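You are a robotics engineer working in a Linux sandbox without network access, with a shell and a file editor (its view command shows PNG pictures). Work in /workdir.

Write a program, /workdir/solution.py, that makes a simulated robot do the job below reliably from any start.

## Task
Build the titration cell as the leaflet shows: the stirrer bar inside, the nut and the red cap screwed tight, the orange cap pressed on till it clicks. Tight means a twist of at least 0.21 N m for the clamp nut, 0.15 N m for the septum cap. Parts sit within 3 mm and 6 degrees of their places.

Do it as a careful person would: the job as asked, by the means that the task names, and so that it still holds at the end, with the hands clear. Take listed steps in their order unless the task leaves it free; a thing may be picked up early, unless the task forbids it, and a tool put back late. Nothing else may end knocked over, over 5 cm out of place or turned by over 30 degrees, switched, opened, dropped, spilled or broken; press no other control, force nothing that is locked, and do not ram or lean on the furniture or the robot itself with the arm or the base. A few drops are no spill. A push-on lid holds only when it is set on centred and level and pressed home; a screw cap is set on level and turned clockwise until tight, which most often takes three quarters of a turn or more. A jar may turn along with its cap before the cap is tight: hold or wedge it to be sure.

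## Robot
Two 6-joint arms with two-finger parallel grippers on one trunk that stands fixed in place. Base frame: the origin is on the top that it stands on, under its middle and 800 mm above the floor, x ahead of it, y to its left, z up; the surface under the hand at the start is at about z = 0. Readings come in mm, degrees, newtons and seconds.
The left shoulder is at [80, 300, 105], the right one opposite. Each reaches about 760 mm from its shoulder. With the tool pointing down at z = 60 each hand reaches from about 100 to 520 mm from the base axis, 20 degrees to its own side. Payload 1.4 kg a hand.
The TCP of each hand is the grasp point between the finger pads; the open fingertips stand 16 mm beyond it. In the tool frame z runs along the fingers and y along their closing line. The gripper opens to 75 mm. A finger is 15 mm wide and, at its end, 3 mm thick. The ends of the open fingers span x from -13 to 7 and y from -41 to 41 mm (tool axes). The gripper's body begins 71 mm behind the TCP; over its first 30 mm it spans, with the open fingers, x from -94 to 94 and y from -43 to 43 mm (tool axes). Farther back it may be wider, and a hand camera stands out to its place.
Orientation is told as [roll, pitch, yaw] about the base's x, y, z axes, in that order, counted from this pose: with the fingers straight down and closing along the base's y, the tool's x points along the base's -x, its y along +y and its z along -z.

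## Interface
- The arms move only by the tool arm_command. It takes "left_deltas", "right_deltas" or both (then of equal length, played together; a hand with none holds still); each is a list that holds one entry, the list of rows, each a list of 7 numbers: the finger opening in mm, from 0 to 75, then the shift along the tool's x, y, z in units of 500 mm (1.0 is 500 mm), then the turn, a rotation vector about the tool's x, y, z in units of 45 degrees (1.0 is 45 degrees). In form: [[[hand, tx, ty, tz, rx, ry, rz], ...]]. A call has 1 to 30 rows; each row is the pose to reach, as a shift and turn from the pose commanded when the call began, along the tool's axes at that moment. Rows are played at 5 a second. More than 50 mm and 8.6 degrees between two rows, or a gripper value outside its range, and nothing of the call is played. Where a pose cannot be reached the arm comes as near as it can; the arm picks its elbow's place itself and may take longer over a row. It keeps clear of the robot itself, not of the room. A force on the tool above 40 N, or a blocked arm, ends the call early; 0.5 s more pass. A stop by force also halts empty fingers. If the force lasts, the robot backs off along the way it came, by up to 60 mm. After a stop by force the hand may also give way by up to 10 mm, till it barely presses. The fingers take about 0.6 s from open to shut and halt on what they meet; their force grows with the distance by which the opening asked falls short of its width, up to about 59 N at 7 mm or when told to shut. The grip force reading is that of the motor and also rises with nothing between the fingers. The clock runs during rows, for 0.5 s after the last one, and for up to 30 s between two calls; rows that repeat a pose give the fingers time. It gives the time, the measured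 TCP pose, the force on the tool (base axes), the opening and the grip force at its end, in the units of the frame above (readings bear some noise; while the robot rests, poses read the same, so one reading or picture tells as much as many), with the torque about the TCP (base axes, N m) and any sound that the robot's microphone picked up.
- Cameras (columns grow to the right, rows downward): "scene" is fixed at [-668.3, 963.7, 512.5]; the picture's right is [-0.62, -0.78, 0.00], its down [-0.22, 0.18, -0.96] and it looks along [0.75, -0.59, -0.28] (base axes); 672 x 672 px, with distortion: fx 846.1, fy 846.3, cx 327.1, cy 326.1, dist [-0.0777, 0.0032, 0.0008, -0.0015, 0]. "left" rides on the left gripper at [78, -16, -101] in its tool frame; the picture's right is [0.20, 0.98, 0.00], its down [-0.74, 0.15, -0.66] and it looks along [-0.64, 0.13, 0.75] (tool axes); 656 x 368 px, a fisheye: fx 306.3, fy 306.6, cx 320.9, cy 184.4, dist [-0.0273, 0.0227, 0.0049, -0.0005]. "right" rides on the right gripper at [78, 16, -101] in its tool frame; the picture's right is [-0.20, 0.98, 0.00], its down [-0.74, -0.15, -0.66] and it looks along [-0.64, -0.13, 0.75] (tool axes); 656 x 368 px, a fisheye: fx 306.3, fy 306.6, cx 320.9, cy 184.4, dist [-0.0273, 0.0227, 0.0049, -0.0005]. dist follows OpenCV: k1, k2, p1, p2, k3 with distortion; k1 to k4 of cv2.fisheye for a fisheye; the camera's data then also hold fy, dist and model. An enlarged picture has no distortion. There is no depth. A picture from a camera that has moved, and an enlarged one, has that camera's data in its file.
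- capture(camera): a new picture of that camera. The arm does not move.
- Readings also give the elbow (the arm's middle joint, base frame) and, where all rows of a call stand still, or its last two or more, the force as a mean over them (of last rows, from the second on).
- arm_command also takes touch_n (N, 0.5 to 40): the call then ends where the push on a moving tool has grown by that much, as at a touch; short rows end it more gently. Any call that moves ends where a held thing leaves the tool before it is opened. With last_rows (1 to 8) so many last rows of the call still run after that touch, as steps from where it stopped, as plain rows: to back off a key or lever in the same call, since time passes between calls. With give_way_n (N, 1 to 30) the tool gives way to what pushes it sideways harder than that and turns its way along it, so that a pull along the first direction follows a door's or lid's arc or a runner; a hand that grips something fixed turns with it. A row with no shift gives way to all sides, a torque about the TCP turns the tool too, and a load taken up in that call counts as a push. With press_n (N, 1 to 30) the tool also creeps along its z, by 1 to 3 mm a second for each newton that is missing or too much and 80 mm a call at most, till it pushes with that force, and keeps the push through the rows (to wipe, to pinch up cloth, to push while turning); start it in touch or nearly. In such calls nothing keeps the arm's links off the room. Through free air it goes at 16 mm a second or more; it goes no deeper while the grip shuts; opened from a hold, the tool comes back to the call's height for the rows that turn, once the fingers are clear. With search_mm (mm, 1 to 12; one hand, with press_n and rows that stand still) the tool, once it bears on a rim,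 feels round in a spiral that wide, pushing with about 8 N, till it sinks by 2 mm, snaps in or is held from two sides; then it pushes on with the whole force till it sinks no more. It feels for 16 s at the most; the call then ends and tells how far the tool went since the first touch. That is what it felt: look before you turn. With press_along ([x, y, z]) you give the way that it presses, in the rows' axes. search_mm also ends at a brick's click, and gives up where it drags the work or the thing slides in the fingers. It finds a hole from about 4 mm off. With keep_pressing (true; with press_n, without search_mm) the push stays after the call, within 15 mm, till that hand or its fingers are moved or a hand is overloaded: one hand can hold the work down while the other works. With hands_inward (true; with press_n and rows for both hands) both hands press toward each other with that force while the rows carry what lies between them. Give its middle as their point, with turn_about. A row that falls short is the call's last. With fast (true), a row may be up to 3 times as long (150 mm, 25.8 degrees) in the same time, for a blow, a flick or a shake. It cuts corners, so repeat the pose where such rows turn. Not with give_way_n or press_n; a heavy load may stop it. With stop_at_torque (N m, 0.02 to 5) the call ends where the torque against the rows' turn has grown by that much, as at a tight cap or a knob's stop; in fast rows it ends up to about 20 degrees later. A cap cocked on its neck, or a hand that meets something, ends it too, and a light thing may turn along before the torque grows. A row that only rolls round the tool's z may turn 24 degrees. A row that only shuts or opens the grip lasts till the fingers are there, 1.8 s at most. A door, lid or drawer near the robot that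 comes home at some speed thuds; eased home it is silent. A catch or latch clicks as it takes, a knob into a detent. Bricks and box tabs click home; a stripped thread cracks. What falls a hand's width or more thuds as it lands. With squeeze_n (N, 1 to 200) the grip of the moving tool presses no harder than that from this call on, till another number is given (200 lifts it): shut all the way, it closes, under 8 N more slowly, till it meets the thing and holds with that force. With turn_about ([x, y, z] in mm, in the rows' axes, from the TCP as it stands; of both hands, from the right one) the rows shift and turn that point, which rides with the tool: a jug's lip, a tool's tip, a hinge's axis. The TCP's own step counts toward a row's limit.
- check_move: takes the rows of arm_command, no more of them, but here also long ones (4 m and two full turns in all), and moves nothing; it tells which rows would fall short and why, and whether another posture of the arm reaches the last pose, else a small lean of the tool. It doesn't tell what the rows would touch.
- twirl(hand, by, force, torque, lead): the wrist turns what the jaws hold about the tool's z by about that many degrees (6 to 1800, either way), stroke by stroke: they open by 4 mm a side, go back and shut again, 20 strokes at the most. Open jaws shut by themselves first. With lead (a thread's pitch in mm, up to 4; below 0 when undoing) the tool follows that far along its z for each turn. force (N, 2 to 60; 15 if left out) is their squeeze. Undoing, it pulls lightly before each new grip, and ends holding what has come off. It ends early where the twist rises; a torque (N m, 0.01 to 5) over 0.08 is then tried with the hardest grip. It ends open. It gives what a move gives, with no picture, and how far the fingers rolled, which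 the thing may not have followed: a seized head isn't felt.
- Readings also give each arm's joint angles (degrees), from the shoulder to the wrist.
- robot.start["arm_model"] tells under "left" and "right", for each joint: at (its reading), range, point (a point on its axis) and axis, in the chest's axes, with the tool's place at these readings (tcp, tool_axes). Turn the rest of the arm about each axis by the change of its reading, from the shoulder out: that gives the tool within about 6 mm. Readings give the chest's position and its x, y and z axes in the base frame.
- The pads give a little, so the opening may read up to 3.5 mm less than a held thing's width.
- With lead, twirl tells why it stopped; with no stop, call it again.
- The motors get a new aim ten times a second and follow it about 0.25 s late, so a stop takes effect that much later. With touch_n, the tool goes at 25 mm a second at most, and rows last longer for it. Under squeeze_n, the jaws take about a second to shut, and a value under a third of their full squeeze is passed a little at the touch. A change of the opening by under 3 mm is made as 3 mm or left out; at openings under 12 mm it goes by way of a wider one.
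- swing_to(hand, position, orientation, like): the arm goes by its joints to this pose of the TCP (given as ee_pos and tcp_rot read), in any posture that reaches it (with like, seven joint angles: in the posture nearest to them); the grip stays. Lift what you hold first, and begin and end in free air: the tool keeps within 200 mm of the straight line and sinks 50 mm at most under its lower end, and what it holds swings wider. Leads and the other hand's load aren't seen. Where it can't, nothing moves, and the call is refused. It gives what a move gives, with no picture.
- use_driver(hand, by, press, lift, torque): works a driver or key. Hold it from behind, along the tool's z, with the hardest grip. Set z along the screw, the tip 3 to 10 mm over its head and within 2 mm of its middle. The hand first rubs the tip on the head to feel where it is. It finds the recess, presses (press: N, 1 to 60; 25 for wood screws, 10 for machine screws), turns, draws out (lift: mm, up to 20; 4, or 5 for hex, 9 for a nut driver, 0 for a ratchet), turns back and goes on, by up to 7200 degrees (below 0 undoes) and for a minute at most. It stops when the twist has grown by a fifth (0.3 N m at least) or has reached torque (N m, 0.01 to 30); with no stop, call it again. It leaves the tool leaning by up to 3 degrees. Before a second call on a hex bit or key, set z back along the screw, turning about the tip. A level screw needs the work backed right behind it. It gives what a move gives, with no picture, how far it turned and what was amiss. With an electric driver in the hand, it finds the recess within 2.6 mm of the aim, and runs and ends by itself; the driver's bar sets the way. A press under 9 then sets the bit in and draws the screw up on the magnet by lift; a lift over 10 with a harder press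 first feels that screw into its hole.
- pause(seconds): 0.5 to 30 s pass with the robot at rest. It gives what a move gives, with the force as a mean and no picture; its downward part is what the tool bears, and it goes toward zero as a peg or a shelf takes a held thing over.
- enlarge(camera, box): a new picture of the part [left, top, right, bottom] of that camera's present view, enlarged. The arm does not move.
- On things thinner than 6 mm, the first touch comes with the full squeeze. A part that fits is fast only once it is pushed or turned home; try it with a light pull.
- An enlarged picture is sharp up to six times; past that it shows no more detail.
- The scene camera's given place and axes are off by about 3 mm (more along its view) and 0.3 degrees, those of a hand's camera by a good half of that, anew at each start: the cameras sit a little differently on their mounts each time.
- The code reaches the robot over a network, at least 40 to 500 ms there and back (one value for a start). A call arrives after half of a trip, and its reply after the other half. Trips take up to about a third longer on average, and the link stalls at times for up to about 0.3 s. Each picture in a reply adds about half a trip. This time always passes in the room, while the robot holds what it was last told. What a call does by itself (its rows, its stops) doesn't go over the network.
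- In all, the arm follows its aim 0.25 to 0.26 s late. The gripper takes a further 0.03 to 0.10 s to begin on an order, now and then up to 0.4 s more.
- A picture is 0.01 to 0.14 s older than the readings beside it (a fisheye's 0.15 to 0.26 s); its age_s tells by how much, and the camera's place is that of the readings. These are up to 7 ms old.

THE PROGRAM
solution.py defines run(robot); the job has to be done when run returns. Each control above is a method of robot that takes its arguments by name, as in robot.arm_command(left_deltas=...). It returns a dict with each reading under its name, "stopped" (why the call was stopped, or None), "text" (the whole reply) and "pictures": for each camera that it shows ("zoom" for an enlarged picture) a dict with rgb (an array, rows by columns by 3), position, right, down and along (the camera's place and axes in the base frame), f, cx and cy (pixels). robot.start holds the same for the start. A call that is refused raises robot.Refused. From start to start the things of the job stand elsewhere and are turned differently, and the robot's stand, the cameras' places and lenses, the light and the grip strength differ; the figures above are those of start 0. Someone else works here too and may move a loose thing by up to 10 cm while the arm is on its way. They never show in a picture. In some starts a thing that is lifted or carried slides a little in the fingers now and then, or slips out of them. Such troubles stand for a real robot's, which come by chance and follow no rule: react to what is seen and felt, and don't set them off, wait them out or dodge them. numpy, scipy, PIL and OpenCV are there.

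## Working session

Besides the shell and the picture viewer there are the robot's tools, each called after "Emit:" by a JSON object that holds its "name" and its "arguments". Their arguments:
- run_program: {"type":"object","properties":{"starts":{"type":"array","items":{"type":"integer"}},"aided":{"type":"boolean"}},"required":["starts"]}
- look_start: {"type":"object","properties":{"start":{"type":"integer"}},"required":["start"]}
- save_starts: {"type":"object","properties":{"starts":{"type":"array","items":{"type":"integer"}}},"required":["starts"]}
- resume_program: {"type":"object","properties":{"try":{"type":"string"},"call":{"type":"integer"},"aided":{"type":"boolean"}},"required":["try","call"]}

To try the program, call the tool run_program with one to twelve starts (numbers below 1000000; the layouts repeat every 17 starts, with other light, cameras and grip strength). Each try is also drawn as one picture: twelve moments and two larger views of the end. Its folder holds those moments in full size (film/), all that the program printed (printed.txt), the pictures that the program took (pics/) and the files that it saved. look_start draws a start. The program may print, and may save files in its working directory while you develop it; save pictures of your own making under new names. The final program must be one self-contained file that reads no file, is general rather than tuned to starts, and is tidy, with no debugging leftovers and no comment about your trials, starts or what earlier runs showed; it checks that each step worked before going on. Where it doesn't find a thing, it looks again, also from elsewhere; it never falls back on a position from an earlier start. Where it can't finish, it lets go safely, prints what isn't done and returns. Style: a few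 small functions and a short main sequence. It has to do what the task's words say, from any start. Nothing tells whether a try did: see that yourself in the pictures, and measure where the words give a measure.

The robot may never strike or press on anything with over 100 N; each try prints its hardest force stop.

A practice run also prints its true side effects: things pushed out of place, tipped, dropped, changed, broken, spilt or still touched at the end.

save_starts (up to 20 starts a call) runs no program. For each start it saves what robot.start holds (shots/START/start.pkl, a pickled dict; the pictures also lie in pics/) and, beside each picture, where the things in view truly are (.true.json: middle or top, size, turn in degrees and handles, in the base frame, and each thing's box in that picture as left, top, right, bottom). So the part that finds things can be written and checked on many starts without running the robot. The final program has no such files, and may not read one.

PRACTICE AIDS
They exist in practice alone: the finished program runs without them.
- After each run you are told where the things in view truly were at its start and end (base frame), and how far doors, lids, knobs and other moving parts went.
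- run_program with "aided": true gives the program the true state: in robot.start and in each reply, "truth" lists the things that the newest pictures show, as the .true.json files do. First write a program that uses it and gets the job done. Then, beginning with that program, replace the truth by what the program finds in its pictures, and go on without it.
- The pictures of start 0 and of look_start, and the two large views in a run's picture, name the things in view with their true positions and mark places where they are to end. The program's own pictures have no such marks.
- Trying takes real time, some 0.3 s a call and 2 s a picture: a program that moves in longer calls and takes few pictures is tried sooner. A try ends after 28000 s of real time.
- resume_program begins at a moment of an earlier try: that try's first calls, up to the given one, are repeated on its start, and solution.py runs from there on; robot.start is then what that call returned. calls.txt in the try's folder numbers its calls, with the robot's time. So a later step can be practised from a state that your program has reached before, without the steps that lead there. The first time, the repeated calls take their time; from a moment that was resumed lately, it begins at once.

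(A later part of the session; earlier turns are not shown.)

```bash
cd /workdir && cat src/30_parts.py && cat src/40_vision.py
```

```text
# ---------------------------------------------------------------- the parts and the hands

class Part:
    """A thing on the bench.  Its origin is under its foot, with z along its axis.

    mark: the colour by which it is spotted, and between which heights its last solid has it.
    grip: its width where it is held, and the point of that axis to which the fingertips reach down.
    seat: the part that takes it, its place there, and how far it slides in.
    push: the most force that it may need to go in.
    thread: how high it rests before it is screwed down, and the twist (N m) at which it is tight.
    foot: how high it stands in its holder.
    """

    def __init__(self, solids, mark, grip=None, seat=None, push=0, thread=None, round=True, foot=0):
        self.solids, self.push, self.round, self.foot = solids, push, round, foot
        self.width, self.tips = grip or (None, None)
        self.host, self.seat, self.travel = seat or (None, None, None)
        self.rest, self.twist = thread or (0, None)
        coarse = skin(solids, 8)
        self.size, self.middle = norm(np.ptp(coarse, axis=0)) / 2, (coarse.min(0) + coarse.max(0)) / 2
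        step = 2 if self.size < 200 else 8
        self.cloud, self.hull, paint = skin(solids, step), corners(coarse), skin(solids[-1:], step)
        self.colour, low, high = mark
        self.paint = corners(paint[(paint[:, 2] >= low) & (paint[:, 2] <= high)])
        self.mark = (self.paint.min(0) + self.paint.max(0)) / 2
        self.mark_radius = np.sqrt(np.sort(np.ptp(self.paint, axis=0))[1:].prod()) / 2


def port(at, top, outer, bore):
    """A socket on the lid: a tube with a broken outer edge and a funnel into its bore."""
    return Lathe([(outer, 20.4), (outer, top - 0.5), (outer - 0.5, top), (bore + 1.2, top),
                  (bore, top - 1.2), (bore, top - 12)], at, smooth=[5])


def rim(radius, height, at):
    return Lathe([(radius, height + 0.1), (radius, height)], at, smooth=[1])


def lid_solids():
    ear = circle(32) * 15 + [0, 66, 0]
    plate = [circle(64) * 48.7 + UP * 6.3, circle(64) * 49 + UP * 20.4, ear + UP * 6.3, ear + UP * 20.4]
    return [Block(np.vstack(plate)), Lathe([(0, 0), (49, 0), (49, 15)], smooth=[2]), rim(4.35, 20.4, (0, 66)),
            port((0, 0), 38.4, 15, 10.3), port((0, -31), 46.4, 8, 4.1),
            port((22, 20), 32.4, 9.4, 6.2), port((-22, 20), 32.4, 9.4, 6.2)]


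def stand_solids():
    return [Lathe([(42.25, 65), (42.25, 112), (38.75, 112)], clear=True, smooth=[0]),
            Lathe([(8, 41), (8, 112), (4, 112), (4, 133), (3, 134), (0, 134)], (0, 66)),
            Lathe([(46, 41), (46, 49), (0, 49)]), box((-70, -68.3, 0), (70, 87.7, 41), 4.3)]


def holder_solids(length, height, holes):
    half = length / 2
    block = [(a * x, b * y, z) for x, y in ((half, 19), (half - 3, 22)) for a in (-1, 1) for b in (-1, 1) for z in (0, height)]
    return [rim(radius, height, (x, 0)) for x, radius in holes] + [Block(block)]


def leaflet_solids():
    sheet = [(x, y + d, z) for x in (-210, 210) for y, z in ((-96, 0), (90, 265)) for d in (0, 2)]
    return [box((-210, -90, 0), (210, 96, 1)), Block(sheet)]


def turned(*profile):
    return Lathe([(0, profile[0][1]), *profile, (0, profile[-1][1])])


PARTS = {
    "stand": Part(stand_solids(), ("white", 0, 41), round=False),
    "electrode holder": Part(holder_solids(157, 50, [(-55.5, 11.2), (0, 7.2), (55.5, 7.2)]),
                             ("pale blue", 0, 50), round=False),
    "stopper holder": Part(holder_solids(137, 21, [(-49.5, 5.2), (0, 5.2), (49.5, 7.2)]),
                           ("pale blue", 0, 21), round=False),
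    "leaflet": Part(leaflet_solids(), ("paper", 0, 265), round=False),
    "stirrer bar": Part([turned((2, 0), (4, 2), (4, 28), (2, 30))], ("grey", 10, 30),
                        grip=(8, (0, 0, 17)), seat=("stand", (0, 0, 64), 48)),
    "lid": Part(lid_solids(), ("blue", 20, 33),
                grip=(16, (0, -31, 29)), seat=("stand", (0, 0, 105.7), 22), push=10, round=False),
    "clamp nut": Part([turned((4.9, 0), (9, 0), (9, 5.2), (14, 5.2), (14, 16.6), (13.6, 17), (4.45, 17))],
                      ("brass", 5, 17), grip=(28, (0, 0, 5)), seat=("lid", (0, 66, 20.4), 8), push=5, thread=(7.4, 0.21)),
    "septum": Part([turned((3.2, 0), (4, 0.7), (4, 6.1), (7.5, 6.1), (7.5, 15.2), (6.7, 16))], ("grey", 6, 16),
                   grip=(15, (0, 0, 8)), seat=("lid", (0, -31, 40.3), 6), push=20),
    "red cap": Part([turned((8.2, 1.2), (9.4, 0), (12.5, 0), (12.45, 20.5), (12, 21), (3.45, 21))], ("red", 0, 21),
                    grip=(25, (0, 0, 7)), seat=("lid", (0, -31, 39.3), 17), push=5, thread=(4.1, 0.15)),
    "yellow stopper": Part([turned((5.2, 0), (6, 0.8), (6, 14.1), (9, 14.1), (9, 30.5), (7.5, 32))], ("yellow", 14, 32),
                           grip=(18, (0, 0, 20)), seat=("lid", (22, 20, 18.4), 14), push=20),
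    "blue electrode": Part([turned((6, 0), (6, 76.5)),
                            turned((8.5, 76.5), (8.5, 107), (6.5, 109), (4.5, 109), (4.5, 118))], ("blue", 76, 109),
                           grip=(17, (0, 0, 92)), seat=("lid", (-22, 20, -44.1), 76.5), push=20, foot=6),
    "green electrode": Part([turned((9.1, 0), (10.1, 1.2), (10.1, 72)),
                             turned((13, 72), (12.9, 97.9), (7.7, 98), (6.1, 96.7))], ("green", 72, 98),
                            grip=(26, (0, 0, 86)), seat=("lid", (0, 0, -33.6), 72), push=20),
    "drying tube": Part([Lathe([(5, 0), (5, 13), (9.5, 13), (9.5, 63)], clear=True),
                         turned((7.65, 15.7), (7.65, 50.4))], ("tan", 15, 51),
                        grip=(19, (0, 0, 42)), seat=("green electrode", (0, 0, 85), 13), push=15, foot=37),
    "orange cap": Part([turned((9.6, 1.2), (10.8, 0), (12.5, 0), (12.5, 14), (10.5, 16))], ("orange", 0, 16),
                       grip=(25, (0, 0, 4)), seat=("drying tube", (0, 0, 55), 8), push=35),
}
STEPS = [name for name in PARTS if PARTS[name].host]
BAR, CAP = "stirrer bar", "orange cap"


def finger(sign):
    def hull(*sections):
        return Block([(x, sign * y, z) for z, back, thick in sections for x in (back, 7) for y in (0, thick)])
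    return [hull((15.5, -4, 3), (-13, -35, 7), (-28, -55, 13)), hull((-28, -55, 13), (-40, -90, 18), (-70, -95, 25))]


SIDES = {"left": 1, "right": -1}
FINGERS = {sign: finger(sign) for sign in (-1, 1)}
PALMS = {side: [box((-94, -43, -80), (7, 43, -55)), Lathe([(30, -170), (30, -80)], (-44, 0)),
                box((76, -18 * sign - 12, -124), (100, -18 * sign + 12, -103))] for side, sign in SIDES.items()}
PAD, PAD_END = np.array([-1.0, 0, 8]), np.array([1.0, 0, 12])
MOUNTS = [([Lathe([(48, 0), (48, 45), (28, 45), (28, 120)])], pose()),
          ([Lathe([(20, 0), (20, 600)])], pose(UP * 100, rot([0, -19, 0])))] + [
    ([Lathe([(48, 0), (53, 60), (53, 152), (0, 152)]), box((-38, -102, -1), (38, 102, 2))], pose((60, 300 * sign, 0)))
    for sign in SIDES.values()]
FIXTURES = np.vstack([carry(T, skin(solids, 6)) for solids, T in MOUNTS])

# ---------------------------------------------------------------- pictures and edge fitting

class View:
    """One picture with its camera, and the bodies that may stand in the way."""

    def __init__(self, picture, camera=None):
        axes = np.c_[picture["right"], picture["down"], picture["along"]]
        self.T = pose(picture["position"], Rotation.from_matrix(axes).as_matrix())
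        self.lens, self.rgb, self.camera, self.screens = picture, picture["rgb"], camera, []
        self.size = np.array(self.rgb.shape[1::-1])
        self.smooth = cv2.GaussianBlur(self.rgb.astype(np.float32), (0, 0), 0.9)
        sample = self.smooth[::3, ::3]
        self.cast = np.median((sample + 4) / (sample.mean(2, keepdims=True) + 4), axis=(0, 1))
        self.grain = max(2.5, 2.5 * np.percentile(norm(self.smooth[::3, 2::3] - self.smooth[::3, :-2:3], axis=2), 40))

    @property
    def eye(self):
        return self.T[:3, 3]

    def project(self, points):
        p = (np.asarray(points) - self.eye) @ self.T[:3, :3]
        xy, k = p[..., :2] / np.maximum(p[..., 2:], 1e-3), self.lens.get("dist")
        if self.lens.get("model") == "fisheye":
            t = np.arctan2(norm(p[..., :2], axis=-1, keepdims=True), p[..., 2:])
            xy = unit(p[..., :2]) * t * np.polyval([*k[3::-1], 1], np.minimum(t, 1.5) ** 2)
        elif k is not None:
            x, y, r2 = xy[..., 0], xy[..., 1], np.minimum((xy ** 2).sum(-1), 2.5)
            scale = 1 + k[0] * r2 + k[1] * r2 ** 2 + k[4] * r2 ** 3
            xy = np.stack([x * scale + 2 * k[2] * x * y + k[3] * (r2 + 2 * x * x),
                           y * scale + 2 * k[3] * x * y + k[2] * (r2 + 2 * y * y)], -1)
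        f = self.lens["f"]
        return xy * [f, self.lens.get("fy", f)] + [self.lens["cx"] - 0.5, self.lens["cy"] - 0.5]

    def slopes(self, points):
        """Pixels per mm for shifts of the points along x, y and z, as (n, 3, 2)."""
        return (self.project(points[:, None] + 0.1 * np.eye(3)) - self.project(points)[:, None]) * 10

    def scale(self, point):
        """Pixels per mm across the line of sight at a point."""
        return np.sqrt(np.linalg.svd(self.slopes(np.array([point]))[0])[1].prod()) + 1e-6

    def inside(self, uv, margin=3):
        return ((uv > margin) & (uv < self.size - margin)).all(-1)

    def shown(self, points):
        """The share of some points that lie in the picture with nothing in front of them."""
        return np.mean(self.inside(self.project(points)) & ~hidden(self.eye, points, self.screens))

    def outline(self, solids, T, step):
        """The edges of a body that show in this picture: points, pixels, normals in the picture."""
        eye = carry(inv(T), self.eye)
        points, along, out = (np.vstack(x) for x in zip(*(e for s in solids for e in s.edges(eye, step))))
        probes, points = carry(T, points + 0.2 * out), carry(T, points)
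        uv = self.project(points)
        keep = self.inside(uv)
        keep[keep] = ~hidden(self.eye, probes[keep], [(solids, T)] + self.screens)
        tangent = unit(self.project(points[keep] + 0.1 * along[keep] @ T[:3, :3].T) - uv[keep])
        return points[keep], uv[keep], tangent[:, ::-1] * [1, -1]

    def crossings(self, uv, normals, reach):
        """Where edges of the picture cross each normal, and how clear they are (0 to 1)."""
        s = np.arange(-reach - 2, reach + 3)
        sideways = normals[:, ::-1] * [1, -1]
        line = uv[:, None] + normals[:, None] * s[:, None]
        profile = sum(cv2.remap(self.smooth, (line + sideways[:, None] * k).astype(np.float32), None,
                                cv2.INTER_LINEAR, borderMode=cv2.BORDER_REPLICATE)
                      for k in (-3, -1.5, 0, 1.5, 3)) / 5
        g = norm(profile[:, 2:] - profile[:, :-2], axis=2)
        before, here, after = g[:, :-2], g[:, 1:-1], g[:, 2:]
        peak = (here > before) & (here >= after)
        offsets = s[2:-2] + np.where(peak, 0.5 * (after - before) / (2 * here - before - after + 1e-9), 0)
        grain = self.grain * np.sqrt((profile[:, 2:-2].mean(2) + 30) / 110)
        return offsets, peak * here ** 3 / (here ** 3 + grain ** 3)


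def edge_equations(view, solids, T, blur):
    """Normal equations for the nudge that lays a body's edges on the picture's, and which edges are found."""
    scale = view.scale(T[:3, 3])
    points, uv, normals = view.outline(solids, T, max(1.0, 4 / scale))
    if len(points) < 6:
        return np.zeros((6, 6)), np.zeros(6), normals, np.zeros(len(points))
    sigma = max(blur * scale, 0.9)
    offsets, clear = view.crossings(uv, normals, int(3 * sigma) + 1)
    pull = clear * np.exp(-0.5 * (offsets / sigma) ** 2)
    total = pull.sum(1)
    miss, weight = (pull * offsets).sum(1) / (total + 1e-9), total / (total + 0.25)
    along = np.einsum("nij,nj->ni", view.slopes(points), normals)
    J = np.c_[along, np.radians(np.cross(points - T[:3, 3], along))]
    weight = weight / (2 * sigma) ** 2
    return J.T @ (J * weight[:, None]), J.T @ (weight * miss), normals, pull.max(1)


def fit(view, solids, T, expected, doubt, coarse, strict):
    """Refine a pose against a prior.  Returns it, its information and the share of edges found:
    of all edges or, if strict, of those that run in the direction in which the fewest are found."""
    prior = inv(doubt)
    for blur in np.geomspace(coarse, 0.15, 14):
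        H, b, normals, found = edge_equations(view, solids, T, blur)
        T = nudged(T, np.linalg.solve(H + prior, b + prior @ gap(T, expected)))
    shares = np.linalg.eigvals(np.linalg.solve(normals.T @ normals + 3 * np.eye(2), normals.T * found @ normals))
    return T, H, shares.real.min() if strict else found.sum() / (len(found) + 10)


def edge_maps(view, shrink, bins=8):
    """How clearly an edge of each direction passes near each pixel of the shrunken picture."""
    small = cv2.resize(np.sqrt(view.smooth + 8) * 16, None, fx=shrink, fy=shrink, interpolation=cv2.INTER_AREA)
    gx, gy = cv2.Sobel(small, -1, 1, 0, scale=0.25), cv2.Sobel(small, -1, 0, 1, scale=0.25)
    xx, xy, yy = (gx * gx).sum(2), (gx * gy).sum(2), (gy * gy).sum(2)
    power, direction = np.hypot(xx - yy, 2 * xy), np.arctan2(2 * xy, xx - yy)
    clear = power / (power + (2.5 * np.sqrt(np.median(power)) + 6) ** 2)
    maps = [clear * np.exp(4 * (np.cos(direction - 2 * np.pi * k / bins) - 1)) for k in range(bins)]
    maps = [cv2.GaussianBlur(m.astype(np.float32), (0, 0), 0.9) for m in maps]
    return [m - 0.6 * cv2.blur(m, (11, 11)) for m in maps]


def seek(view, solids, guesses, reach, cell, count=3):
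    """Slide each guess across the line of sight by up to `reach`; the poses that match best."""
    scale = view.scale(guesses[0][:3, 3])
    shrink = min(1.0, 1 / (cell * scale))
    n = int(reach * scale * shrink) + 1
    maps = [np.pad(m, n) for m in edge_maps(view, shrink)]
    found = []
    for T in guesses:
        points, uv, normals = view.outline(solids, T, 2 / (scale * shrink))
        if len(points) < 10:
            continue
        bins = np.round(np.arctan2(normals[:, 1], normals[:, 0]) * len(maps) / np.pi).astype(int) % len(maps)
        cells = np.unique(np.c_[((uv + 0.5) * shrink).astype(int), bins], axis=0)
        score = sum(maps[k][v:v + 2 * n + 1, u:u + 2 * n + 1] for u, v, k in cells
                    if v + 2 * n < maps[0].shape[0] and u + 2 * n < maps[0].shape[1]) / (len(cells) + 10)
        for v, u in np.argwhere(score == cv2.dilate(score, np.ones((5, 5)))):
            found.append((score[v, u], T, points.mean(0), np.array([u - n, v - n]) / shrink))
    found.sort(key=lambda f: -f[0])
    return [shifted(T, np.linalg.pinv(view.slopes(centre[None])[0].T) @ pixels)
            for _, T, centre, pixels in found[:count]]
```

View /tmp/a.png

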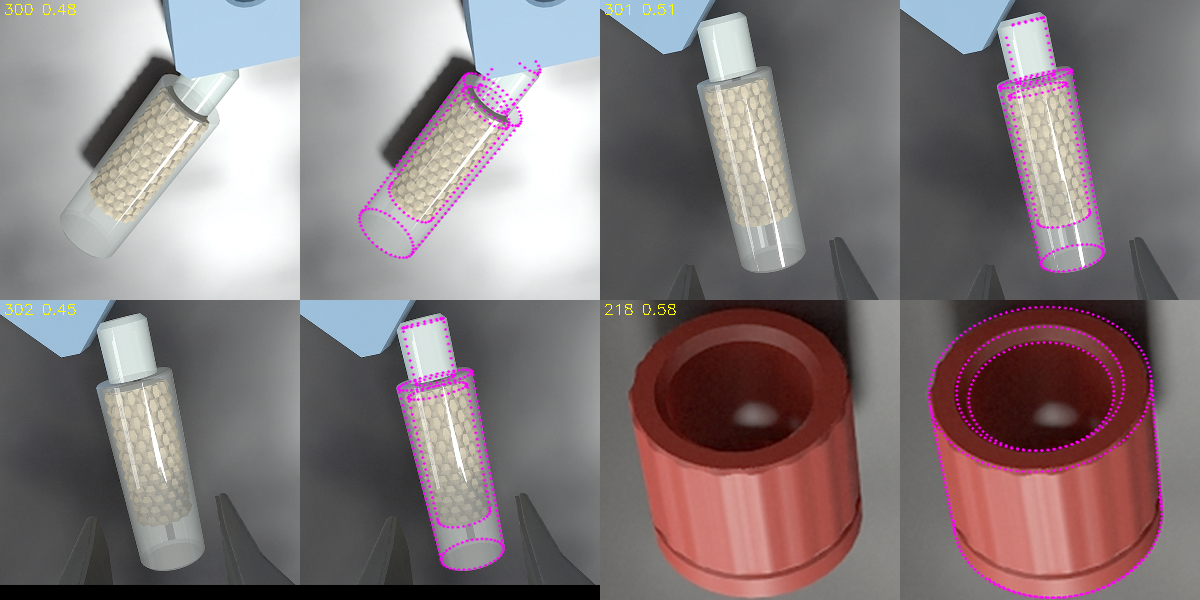

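```bash
cd /workdir && cat src/80_skills.py src/90_main.py
```

```text
# ---------------------------------------------------------------- taking and leaving

FIRM, LIGHT = 200, 12  # the squeeze to hold with, and one at which the fingers slip before a thread suffers


def check_stand(rig):
    """Make sure that the stand, the largest obstacle, has not moved, if any camera faces it."""
    facing = [side for side in SIDES if rig.world.shows(rig.lenses[side], "stand") > 0.6]
    if facing and not any(rig.look(side, "stand", 0.4) for side in facing):
        raise Mishap("the stand is not where it was")


def approach(rig, name):
    """Plan how to take a part and go over it.  Grasps that the robot itself is in the way of are ruled out."""
    world = rig.world
    for _ in range(12):
        side, held, opening, stopover = plan_move(world, name)
        tool = world[name] @ held
        rig.park(other(side))
        rig.fingers(side, opening)
        around = [shifted(tool, by) for by in circle(5) * 3]
        if rig.reach(side, shifted(tool, UP * lift_of(name, world[name])), around):
            return side, held, stopover
        world.snags[side].append(tool)
    raise Mishap(f"no hand gets at the {name}")


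def grab(rig, side, name, held):
    """Come down on a part, looking at it on the way, and shut the fingers at a pose in its frame."""
    world = rig.world
    check_stand(rig)
    for height in (lift_of(name, world[name]), 14, 0):
        if not rig.settle(side, shifted(world[name] @ held, UP * height), 1.0):
            raise Mishap(f"the {side} hand does not get at the {name}")
        if not rig.look(side, name) and (height > 14 or world.shows(rig.lenses[side], name) > 0.5):
            raise Mishap(f"the {name} is not where it was")
    rig.settle(side, world[name] @ held, 0.7)
    rig.taken_from = world.read[side], inv(world[side]) @ world[name]
    pinch(rig, side, name, FIRM)
    centre_in_hand(world, side, name)


def take(rig, name):
    """Pick a part up, by way of stopovers on the bench if it needs them.  Returns the hand."""
    world = rig.world
    for _ in range(4):
        side, held, stopover = approach(rig, name)
        grab(rig, side, name, held)
        rig.shift(side, UP * lift_of(name, world[name]), 5)
        allow_slip(world, name)
        rig.look(side, name)
        if stopover is None:
            return side
        set_down(rig, side, name, stopover @ holding_turn(world, side, name, stopover, False))
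    raise Mishap(f"no hold on the {name} suits its seat")


def pinch(rig, side, name, squeeze):
    if abs(rig.fingers(side, 0, squeeze_n=squeeze) - PARTS[name].width + 1.5) > 4:
        raise Mishap(f"the fingers missed the {name}")


def at_grip(world, name, mm, degrees):
    """The doubt of a held part that may have shifted, and turned about the spot where it is held."""
    arm = lever(-world.local[name][:3, :3] @ PARTS[name].tips)
    return arm @ spread(mm, degrees) @ arm.T


def centre_in_hand(world, side, name):
    """The fingers have drawn a part into their middle plane, and it moves with them."""
    world.hand_over(name, side)
    world.loosen(name, at_grip(world, name, (0.3, 3, 0.3), (3, 1, 3)))
    T = world.local[name]
    axis, grip = T[:3, 2], carry(T, PARTS[name].tips)
    rows = np.array([[0, 1, 0, 0, 0, 0], [0, 0, 0, *np.cross(axis, [0, 1, 0])]]) @ lever(grip - T[:3, 3])
    world.constrain(name, rows, [-grip[1], -np.degrees(axis[1])], [0.15, 0.4])


def allow_slip(world, name):
    """Allow for a held part having slid down or swung between the fingers."""
    down = np.r_[world[world.parent[name]][2, :3] * [1, 0, 1], 0, 0, 0]
    world.loosen(name, np.outer(down, down) + at_grip(world, name, (0.25, 0.03, 0.25), (0.1, 1.5, 0.1)))


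def lower(rig, side, name, floor, slow_over):
    """Let a held part down till it rests on something or is 3 mm under a height; slowly over another."""
    world = rig.world

    def behind():
        return (world.read[side] - rig.aim[side])[2, 3]

    for _ in range(20):
        height = world[name][2, 3]
        if behind() > 5 or height < floor - 3:
            break
        rig.shift(side, -UP * min(max(height - floor, 0) + 3, 7 if height > slow_over else 20), 1.5)
    rig.shift(side, UP * max(behind() - 3, 0), 1.5)


def let_go(rig, side, name, parent):
    """Open the fingers and draw them away."""
    world = rig.world
    world.hand_over(name, parent)
    world.loosen(name, spread(1, 1.5))
    rig.aim[side] = world.read[side]
    rig.fingers(side, PARTS[name].width + SLACK, squeeze_n=FIRM)
    rig.shift(side, UP * 28 - world[side][:3, 2] * 10, 5)


def set_down(rig, side, name, rest):
    """Leave a held part at a pose on the bench or in its holder."""
    world = rig.world
    if not rig.reach(side, shifted(rest @ inv(world.local[name]), UP * lift_of(name, rest))):
        raise Mishap(f"the {name} cannot be set down")
    allow_slip(world, name)
    rig.look(side, name)
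    rig.settle(side, shifted(rest @ inv(world.local[name]), UP * (lift_of(name, rest) - 22)))
    lower(rig, side, name, rest[2, 3] - 6, 0)
    let_go(rig, side, name, None)
    world.loosen(name, spread((1, 1, 5), 1))
    tilt = swing(world[name][:3, 2], rest[:3, 2])
    world.constrain(name, np.eye(6)[2:5], [rest[2, 3] - world[name][2, 3], *tilt[:2]], [0.2, 0.3, 0.3])


# ---------------------------------------------------------------- fitting in

def off_seat(world, name):
    """How far a part is beside its seat and over it, and by how much it is turned against it."""
    part, T, seat = PARTS[name], world[name], seat_pose(world, name)
    offset = carry(T - seat, UP * part.travel)
    return norm(offset[:2]), offset[2], angle(T[:3, 2], seat[:3, 2]) if part.round else norm(gap(seat, T)[3:])


def in_seat(world, name, play):
    """Whether a part has entered its seat and is less than `play` over its end."""
    beside, over, turned_by = off_seat(world, name)
    return beside < 3.5 and -3 < over < play and turned_by < 6


def note_seated(world, name):
    """Take in that a part sits in its seat."""
    T = world.local[name]
    misses = [*(PARTS[name].seat - T[:3, 3]), *swing(T[:3, 2], UP)[:2]]
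    world.constrain(name, np.eye(6)[:5], misses, [0.3, 0.3, 0.5, 0.5, 0.5])


def post_watcher(rig, side, name, tool):
    """Put the free hand where its camera sees a held part's foot from another side than the working one."""
    world, part = rig.world, PARTS[name]
    eye = carry(tool, world.local[side + " camera"][:3, 3])
    foot = tool @ world.local[name]
    targets = np.vstack([carry(foot, circle(6) * part.width / 2 + UP * z) for z in (-4, 2, 8, 14)])
    tools = np.array([shifted(tool, UP * z) for z in (-part.travel, 0, 40)])
    keep_off = [robot_cloud(world, side, tools), robot_cloud(world, side, world[side])]
    goal = viewpoint(world, other(side), targets, 230, keep_off, [eye], name, world.arm_bodies(side, tool))
    rig.grip[other(side)] = 75
    return goal is not None and rig.travel(other(side), goal)


def look_at_seat(rig, hands, name):
    """Measure a part and what is built so far.  Returns which of these things were seen."""
    world, seen = rig.world, set()
    built = ["stand"] + [thing for thing in world.things if world.parent[thing] in PARTS and thing != name]
    framed = {name, PARTS[name].host, *(thing for thing in built if PARTS[thing].round)}
    around = np.vstack([carry(world[thing], PARTS[thing].hull) for thing in framed])
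    for hand in hands:
        view = rig.picture(hand, around)
        for thing in built:
            least = SEEN if thing == PARTS[name].host else CLEAR
            if world.shows(view, thing) > 0.4 and world.measure(view, thing, least):
                seen.add(thing)
        if world.measure(view, name):
            seen.add(name)
    return seen


def over_seat(world, name, turn, height):
    """The tool pose that holds a part at a height over the mouth of its seat."""
    return shifted(seat_pose(world, name) @ turn @ inv(world.local[name]), UP * (PARTS[name].travel + height))


def bring(rig, side, name):
    """Carry a part to over its seat.  Returns its spin there, and the hands that watch it."""
    world = rig.world
    turn = holding_turn(world, side, name, seat_pose(world, name), True)
    watched = post_watcher(rig, side, name, over_seat(world, name, turn, 4))
    check_stand(rig)
    if not (watched and rig.travel(side, over_seat(world, name, turn, HOVER))):
        if not rig.reach(side, over_seat(world, name, turn, HOVER)):
            raise Mishap(f"the {name} cannot be brought over its seat")
        watched = post_watcher(rig, side, name, over_seat(world, name, turn, 4))
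    return turn, [other(side), side] if watched else [side]


def align(rig, side, name, turn, hands):
    """Line a held part up just over the mouth of its seat."""
    world = rig.world
    entry = (0, 0, 0) if PARTS[name].round else PARTS["clamp nut"].seat  # the lid meets the stud first
    allow_slip(world, name)
    for height in (HOVER, 4, 4):
        rig.settle(side, over_seat(world, name, turn, height), 0.5, carry(world.local[name], entry))
        if not look_at_seat(rig, hands, name) > {name}:
            raise Mishap(f"the {name} cannot be seen over its seat")
    rig.settle(side, over_seat(world, name, turn, 3), 0.4, carry(world.local[name], entry))


def press(rig, side, point, force):
    """Push straight down at a point, stir a little to overcome friction, and ease off again."""
    start, read = rig.aim[side], rig.world.read[side]
    ramp = [start @ inv(read) @ rig.world.links[side].straining(read, point, f)
            for f in np.linspace(0, force, int(force / 2) + 2)]
    stir = [shifted(ramp[-1], by) for by in circle(6) * 2.5]
    if rig.play(side, ramp[1:] + stir + ramp[-1:], rest=2):
        rig.play(side, ramp[-2::-1], rest=1)
    else:
        rig.play(side, [start], rest=1)


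def clicked(rig):
    return "snap" in rig.heard or "click" in rig.heard


def push_home(rig, side, name, hands):
    """Let a part down and push it ever harder, as long as it is in line.  True if it is in."""
    world, part = rig.world, PARTS[name]
    floor = seat_pose(world, name)[2, 3]
    for force in range(0, part.push + 1, 5):
        if force > 10 and len(hands) > 1:
            rig.park(hands.pop(0))
        if force:
            press(rig, side, world[name][:3, 3], force)
        if not in_seat(world, name, part.rest + 2):
            lower(rig, side, name, floor, floor + part.travel - 5)
        allow_slip(world, name)
        look_at_seat(rig, hands, name)
        beside, over, _ = off_seat(world, name)
        if name == CAP:
            if clicked(rig):
                return True
        elif in_seat(world, name, part.rest + 1) and (part.twist or force >= 10):
            return True
        if beside > 2.2 and over > max(part.travel - 3, part.rest + 2):
            return False
    return in_seat(world, name, 0.5 if name == CAP else part.rest + 2)


def insert(rig, side, name, turn, hands):
    """Get a part that is held over its seat into it, in a few attempts."""
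    world, part = rig.world, PARTS[name]
    for _ in range(4):
        align(rig, side, name, turn, hands)
        if push_home(rig, side, name, hands):
            return
        rig.shift(side, UP * (part.travel + HOVER - off_seat(world, name)[1]), 3)
        world.unsettle(name)
    raise Mishap(f"the {name} does not go in")


def drop_in(rig, side, name, turn, hands):
    """Let the stirrer bar go just over the vessel's floor, and feel that it has left the fingers."""
    world = rig.world
    align(rig, side, name, turn, hands)
    if not rig.shift(side, -UP * (PARTS[name].travel + 3), 3):
        raise Mishap(f"the {name} does not go in")
    let_go(rig, side, name, "stand")
    if rig.fingers(side, 0) > 3:
        world.hand_over(name, side)
        raise Mishap(f"the {name} is still in the fingers")
    world.forget(name)


# ---------------------------------------------------------------- screwing

def about(point, degrees):
    return pose(point) @ spin(degrees) @ pose(-point)


def stroke_range(world, side, name):
    """How far the hand can swing clockwise and back about a part's axis, in degrees."""
    room, axis = Room(world, [name]), world[name][:3, 3]
    steps = np.arange(1, 25) * 5
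    free = [room.rate(side, np.array([about(axis, way * a) @ world[side] for a in steps]),
                      PARTS[name].width + AIRS[0], -UP * off_seat(world, name)[1]) for way in (-1, 1)]
    return [5 * int(np.cumprod(scores > 0.25).sum()) for scores in free]


def swing_hand(rig, side, axis, degrees, step, **options):
    """Turn the hand's command about an upright axis, keeping the strain that it has."""
    world, count = rig.world, int(abs(degrees) / step) + 1
    strain = rig.aim[side] @ inv(world.read[side])
    turns = [about(axis, degrees * (k + 1) / count) for k in range(count)]
    return rig.play(side, [strain @ world.reading_for(side, T @ world[side]) for T in turns], rest=1, **options)


def twist(rig, side, axis):
    """The torque (N m) with which a part resists being turned clockwise about its axis."""
    arm = (rig.world[side][:3, 3] - axis) / 1000
    return rig.reply[side + "_torque"][2] + np.cross(arm, rig.reply[side + "_wrist_force"])[2]


def regrip(rig, side, name, hold, squeeze):
    """Open, swing round to a hold given by the tool's pose against the part's origin, and shut again."""
    world = rig.world
    rig.aim[side] = world.read[side]
    rig.fingers(side, PARTS[name].width + AIRS[0])
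    swing_hand(rig, side, world[name][:3, 3], gap(world[side], hold)[5], 6.5)
    world.loosen(name, spread((0.3, 0.3, 0.5), 0.3))
    if name not in look_at_seat(rig, [side], name) or off_seat(world, name)[0] > 3.5:
        raise Mishap(f"the {name} came off its thread")
    rig.settle(side, shifted(hold, world[name][:3, 3]), 0.8)
    pinch(rig, side, name, squeeze)


def tighten(rig, side, name):
    """Turn a firmly held part in small steps.  True if it has resisted with well over the twist it needs."""
    axis, needed = rig.world[name][:3, 3], PARTS[name].twist
    turned_by, most, twists = 0, 0, [0, 0]
    while turned_by < (20 if most < 0.09 else 45) and most < min(needed + 0.18, twists[-1] + 0.25):
        step = 2 if most < 0.12 else 0.8
        swing_hand(rig, side, axis, -step, 1)
        twists.append(twist(rig, side, axis))
        turned_by, most = turned_by + step, max(most, np.median(twists[-3:]))
    return most > needed + 0.1


def screw(rig, side, name):
    """Run a part down its thread stroke by stroke in a light grip, then tighten it in a firm one."""
    world, part = rig.world, PARTS[name]
    rig.park(other(side))
    ahead, back = stroke_range(world, side, name)
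    stroke = min(ahead + back, 120)
    if stroke < 20:
        raise Mishap(f"no room to turn the {name}")
    back = np.clip(stroke / 2, stroke - ahead, back)
    hold = spin(back) @ shifted(world[side], -world[name][:3, 3])
    world.hand_over(name, part.host)
    pinch(rig, side, name, LIGHT)
    degrees = stroke - back
    for _ in range(int(3600 / stroke)):
        axis, rig.aim[side] = world[name][:3, 3], shifted(world.read[side], -UP * 3)
        free = swing_hand(rig, side, axis, -degrees, 4.5, stop_at_torque=0.2) and twist(rig, side, axis) < 0.17
        if not free or in_seat(world, name, 0.2):
            regrip(rig, side, name, spin(min(15 - stroke / 2, 0)) @ hold, FIRM)
            if tighten(rig, side, name):
                return
        regrip(rig, side, name, hold, LIGHT)
        degrees = stroke
    raise Stuck(f"the {name} does not get tight")


# ---------------------------------------------------------------- the job

def free_hands(rig):
    """Let go of what is in its seat, put back what is not, and take both hands away."""
    world = rig.world
    for side in SIDES:
        for name in rig.load(side):
            if in_seat(world, name, PARTS[name].rest + 2.5):
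                let_go(rig, side, name, PARTS[name].host)
        if not rig.load(side):
            rig.aim[side] = world.read[side]
            rig.fingers(side, min(world.opening[side] + SLACK, 75), squeeze_n=FIRM)
        if world[side][2, 3] < 240:
            rig.shift(side, UP * 30 - world[side][:3, 2] * 10, 5)
        rig.park(side)
    for side in SIDES:
        for name in rig.load(side):
            read, held = rig.taken_from
            set_down(rig, side, name, world.true_tool(side, read)[0] @ held)
            rig.park(side)


def take_stock(rig, name):
    """After a mishap, see where the fixtures and the part now are; the part may have slid into its seat."""
    world, part = rig.world, PARTS[name]
    for fixture in filter(world.knows, ["stand", *HOLDERS]):
        if not inspect(rig, fixture):
            find_again(rig, fixture, world[fixture][:3, 3])
    if not world.knows("stand"):
        raise Stuck("the stand is lost")
    last = world[name][:3, 3] if world.knows(name) else None
    if last is not None and name != BAR and off_seat(world, name)[0] < 15:
        world.put(name, pose(part.seat + UP * part.rest / 2), spread((1, 1, 2 + part.rest / 2), 2), part.host)
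        if inspect(rig, name):
            return
    find_again(rig, name, last)
    if not world.knows(name):
        raise Stuck(f"the {name} is lost")
    if part.round and name != BAR and not (part.foot and upright(world[name])):
        tell_ends(rig, name)


def install(rig, name):
    """Take a part, bring it into its seat, fasten it and check that it stays there."""
    world, part = rig.world, PARTS[name]
    if in_seat(world, name, part.rest + 2.5):
        side, held, _ = approach(rig, name)
        hands = [side]
        grab(rig, side, name, held)
        if not push_home(rig, side, name, hands):
            raise Mishap(f"the {name} does not go in")
    else:
        side = take(rig, name)
        turn, hands = bring(rig, side, name)
        if name == BAR:
            return drop_in(rig, side, name, turn, hands)
        insert(rig, side, name, turn, hands)
    if part.twist:
        screw(rig, side, name)
        hands = [side]
    let_go(rig, side, name, part.host)
    if name == CAP and clicked(rig):
        note_seated(world, name)
    if name not in look_at_seat(rig, hands, name) or not in_seat(world, name, 2.5):
        raise Mishap(f"the {name} does not sit in its place")
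    note_seated(world, name)


def persist(rig, name):
    """Install a part; after a mishap, clear the hands, take stock and go on from there."""
    rig.heard = ""
    for attempt in range(6):
        try:
            if attempt:
                free_hands(rig)
                take_stock(rig, name)
            return install(rig, name)
        except Mishap as mishap:
            print(mishap)
            for side in SIDES:
                rig.world.snags[side].append(rig.world[side])
    raise Stuck(f"the {name} could not be put in place")


def run(robot):
    rig, todo = Rig(robot), list(STEPS)
    try:
        for side in SIDES:
            rig.shift(side, UP * 15)
            rig.park(side)
        survey(rig)
        for name in missing(rig.world, ["stand", *STEPS]):
            raise Stuck(f"the {name} was not found")
        while todo:
            persist(rig, todo[0])
            print("in place:", todo.pop(0))
    except (Stuck, Mishap, robot.Refused) as trouble:
        print(f"{trouble}; not done: {', '.join(todo)}")
    try:
        free_hands(rig)
    except (Mishap, robot.Refused) as trouble:
        print(f"{trouble}; the hands may not be clear")
```

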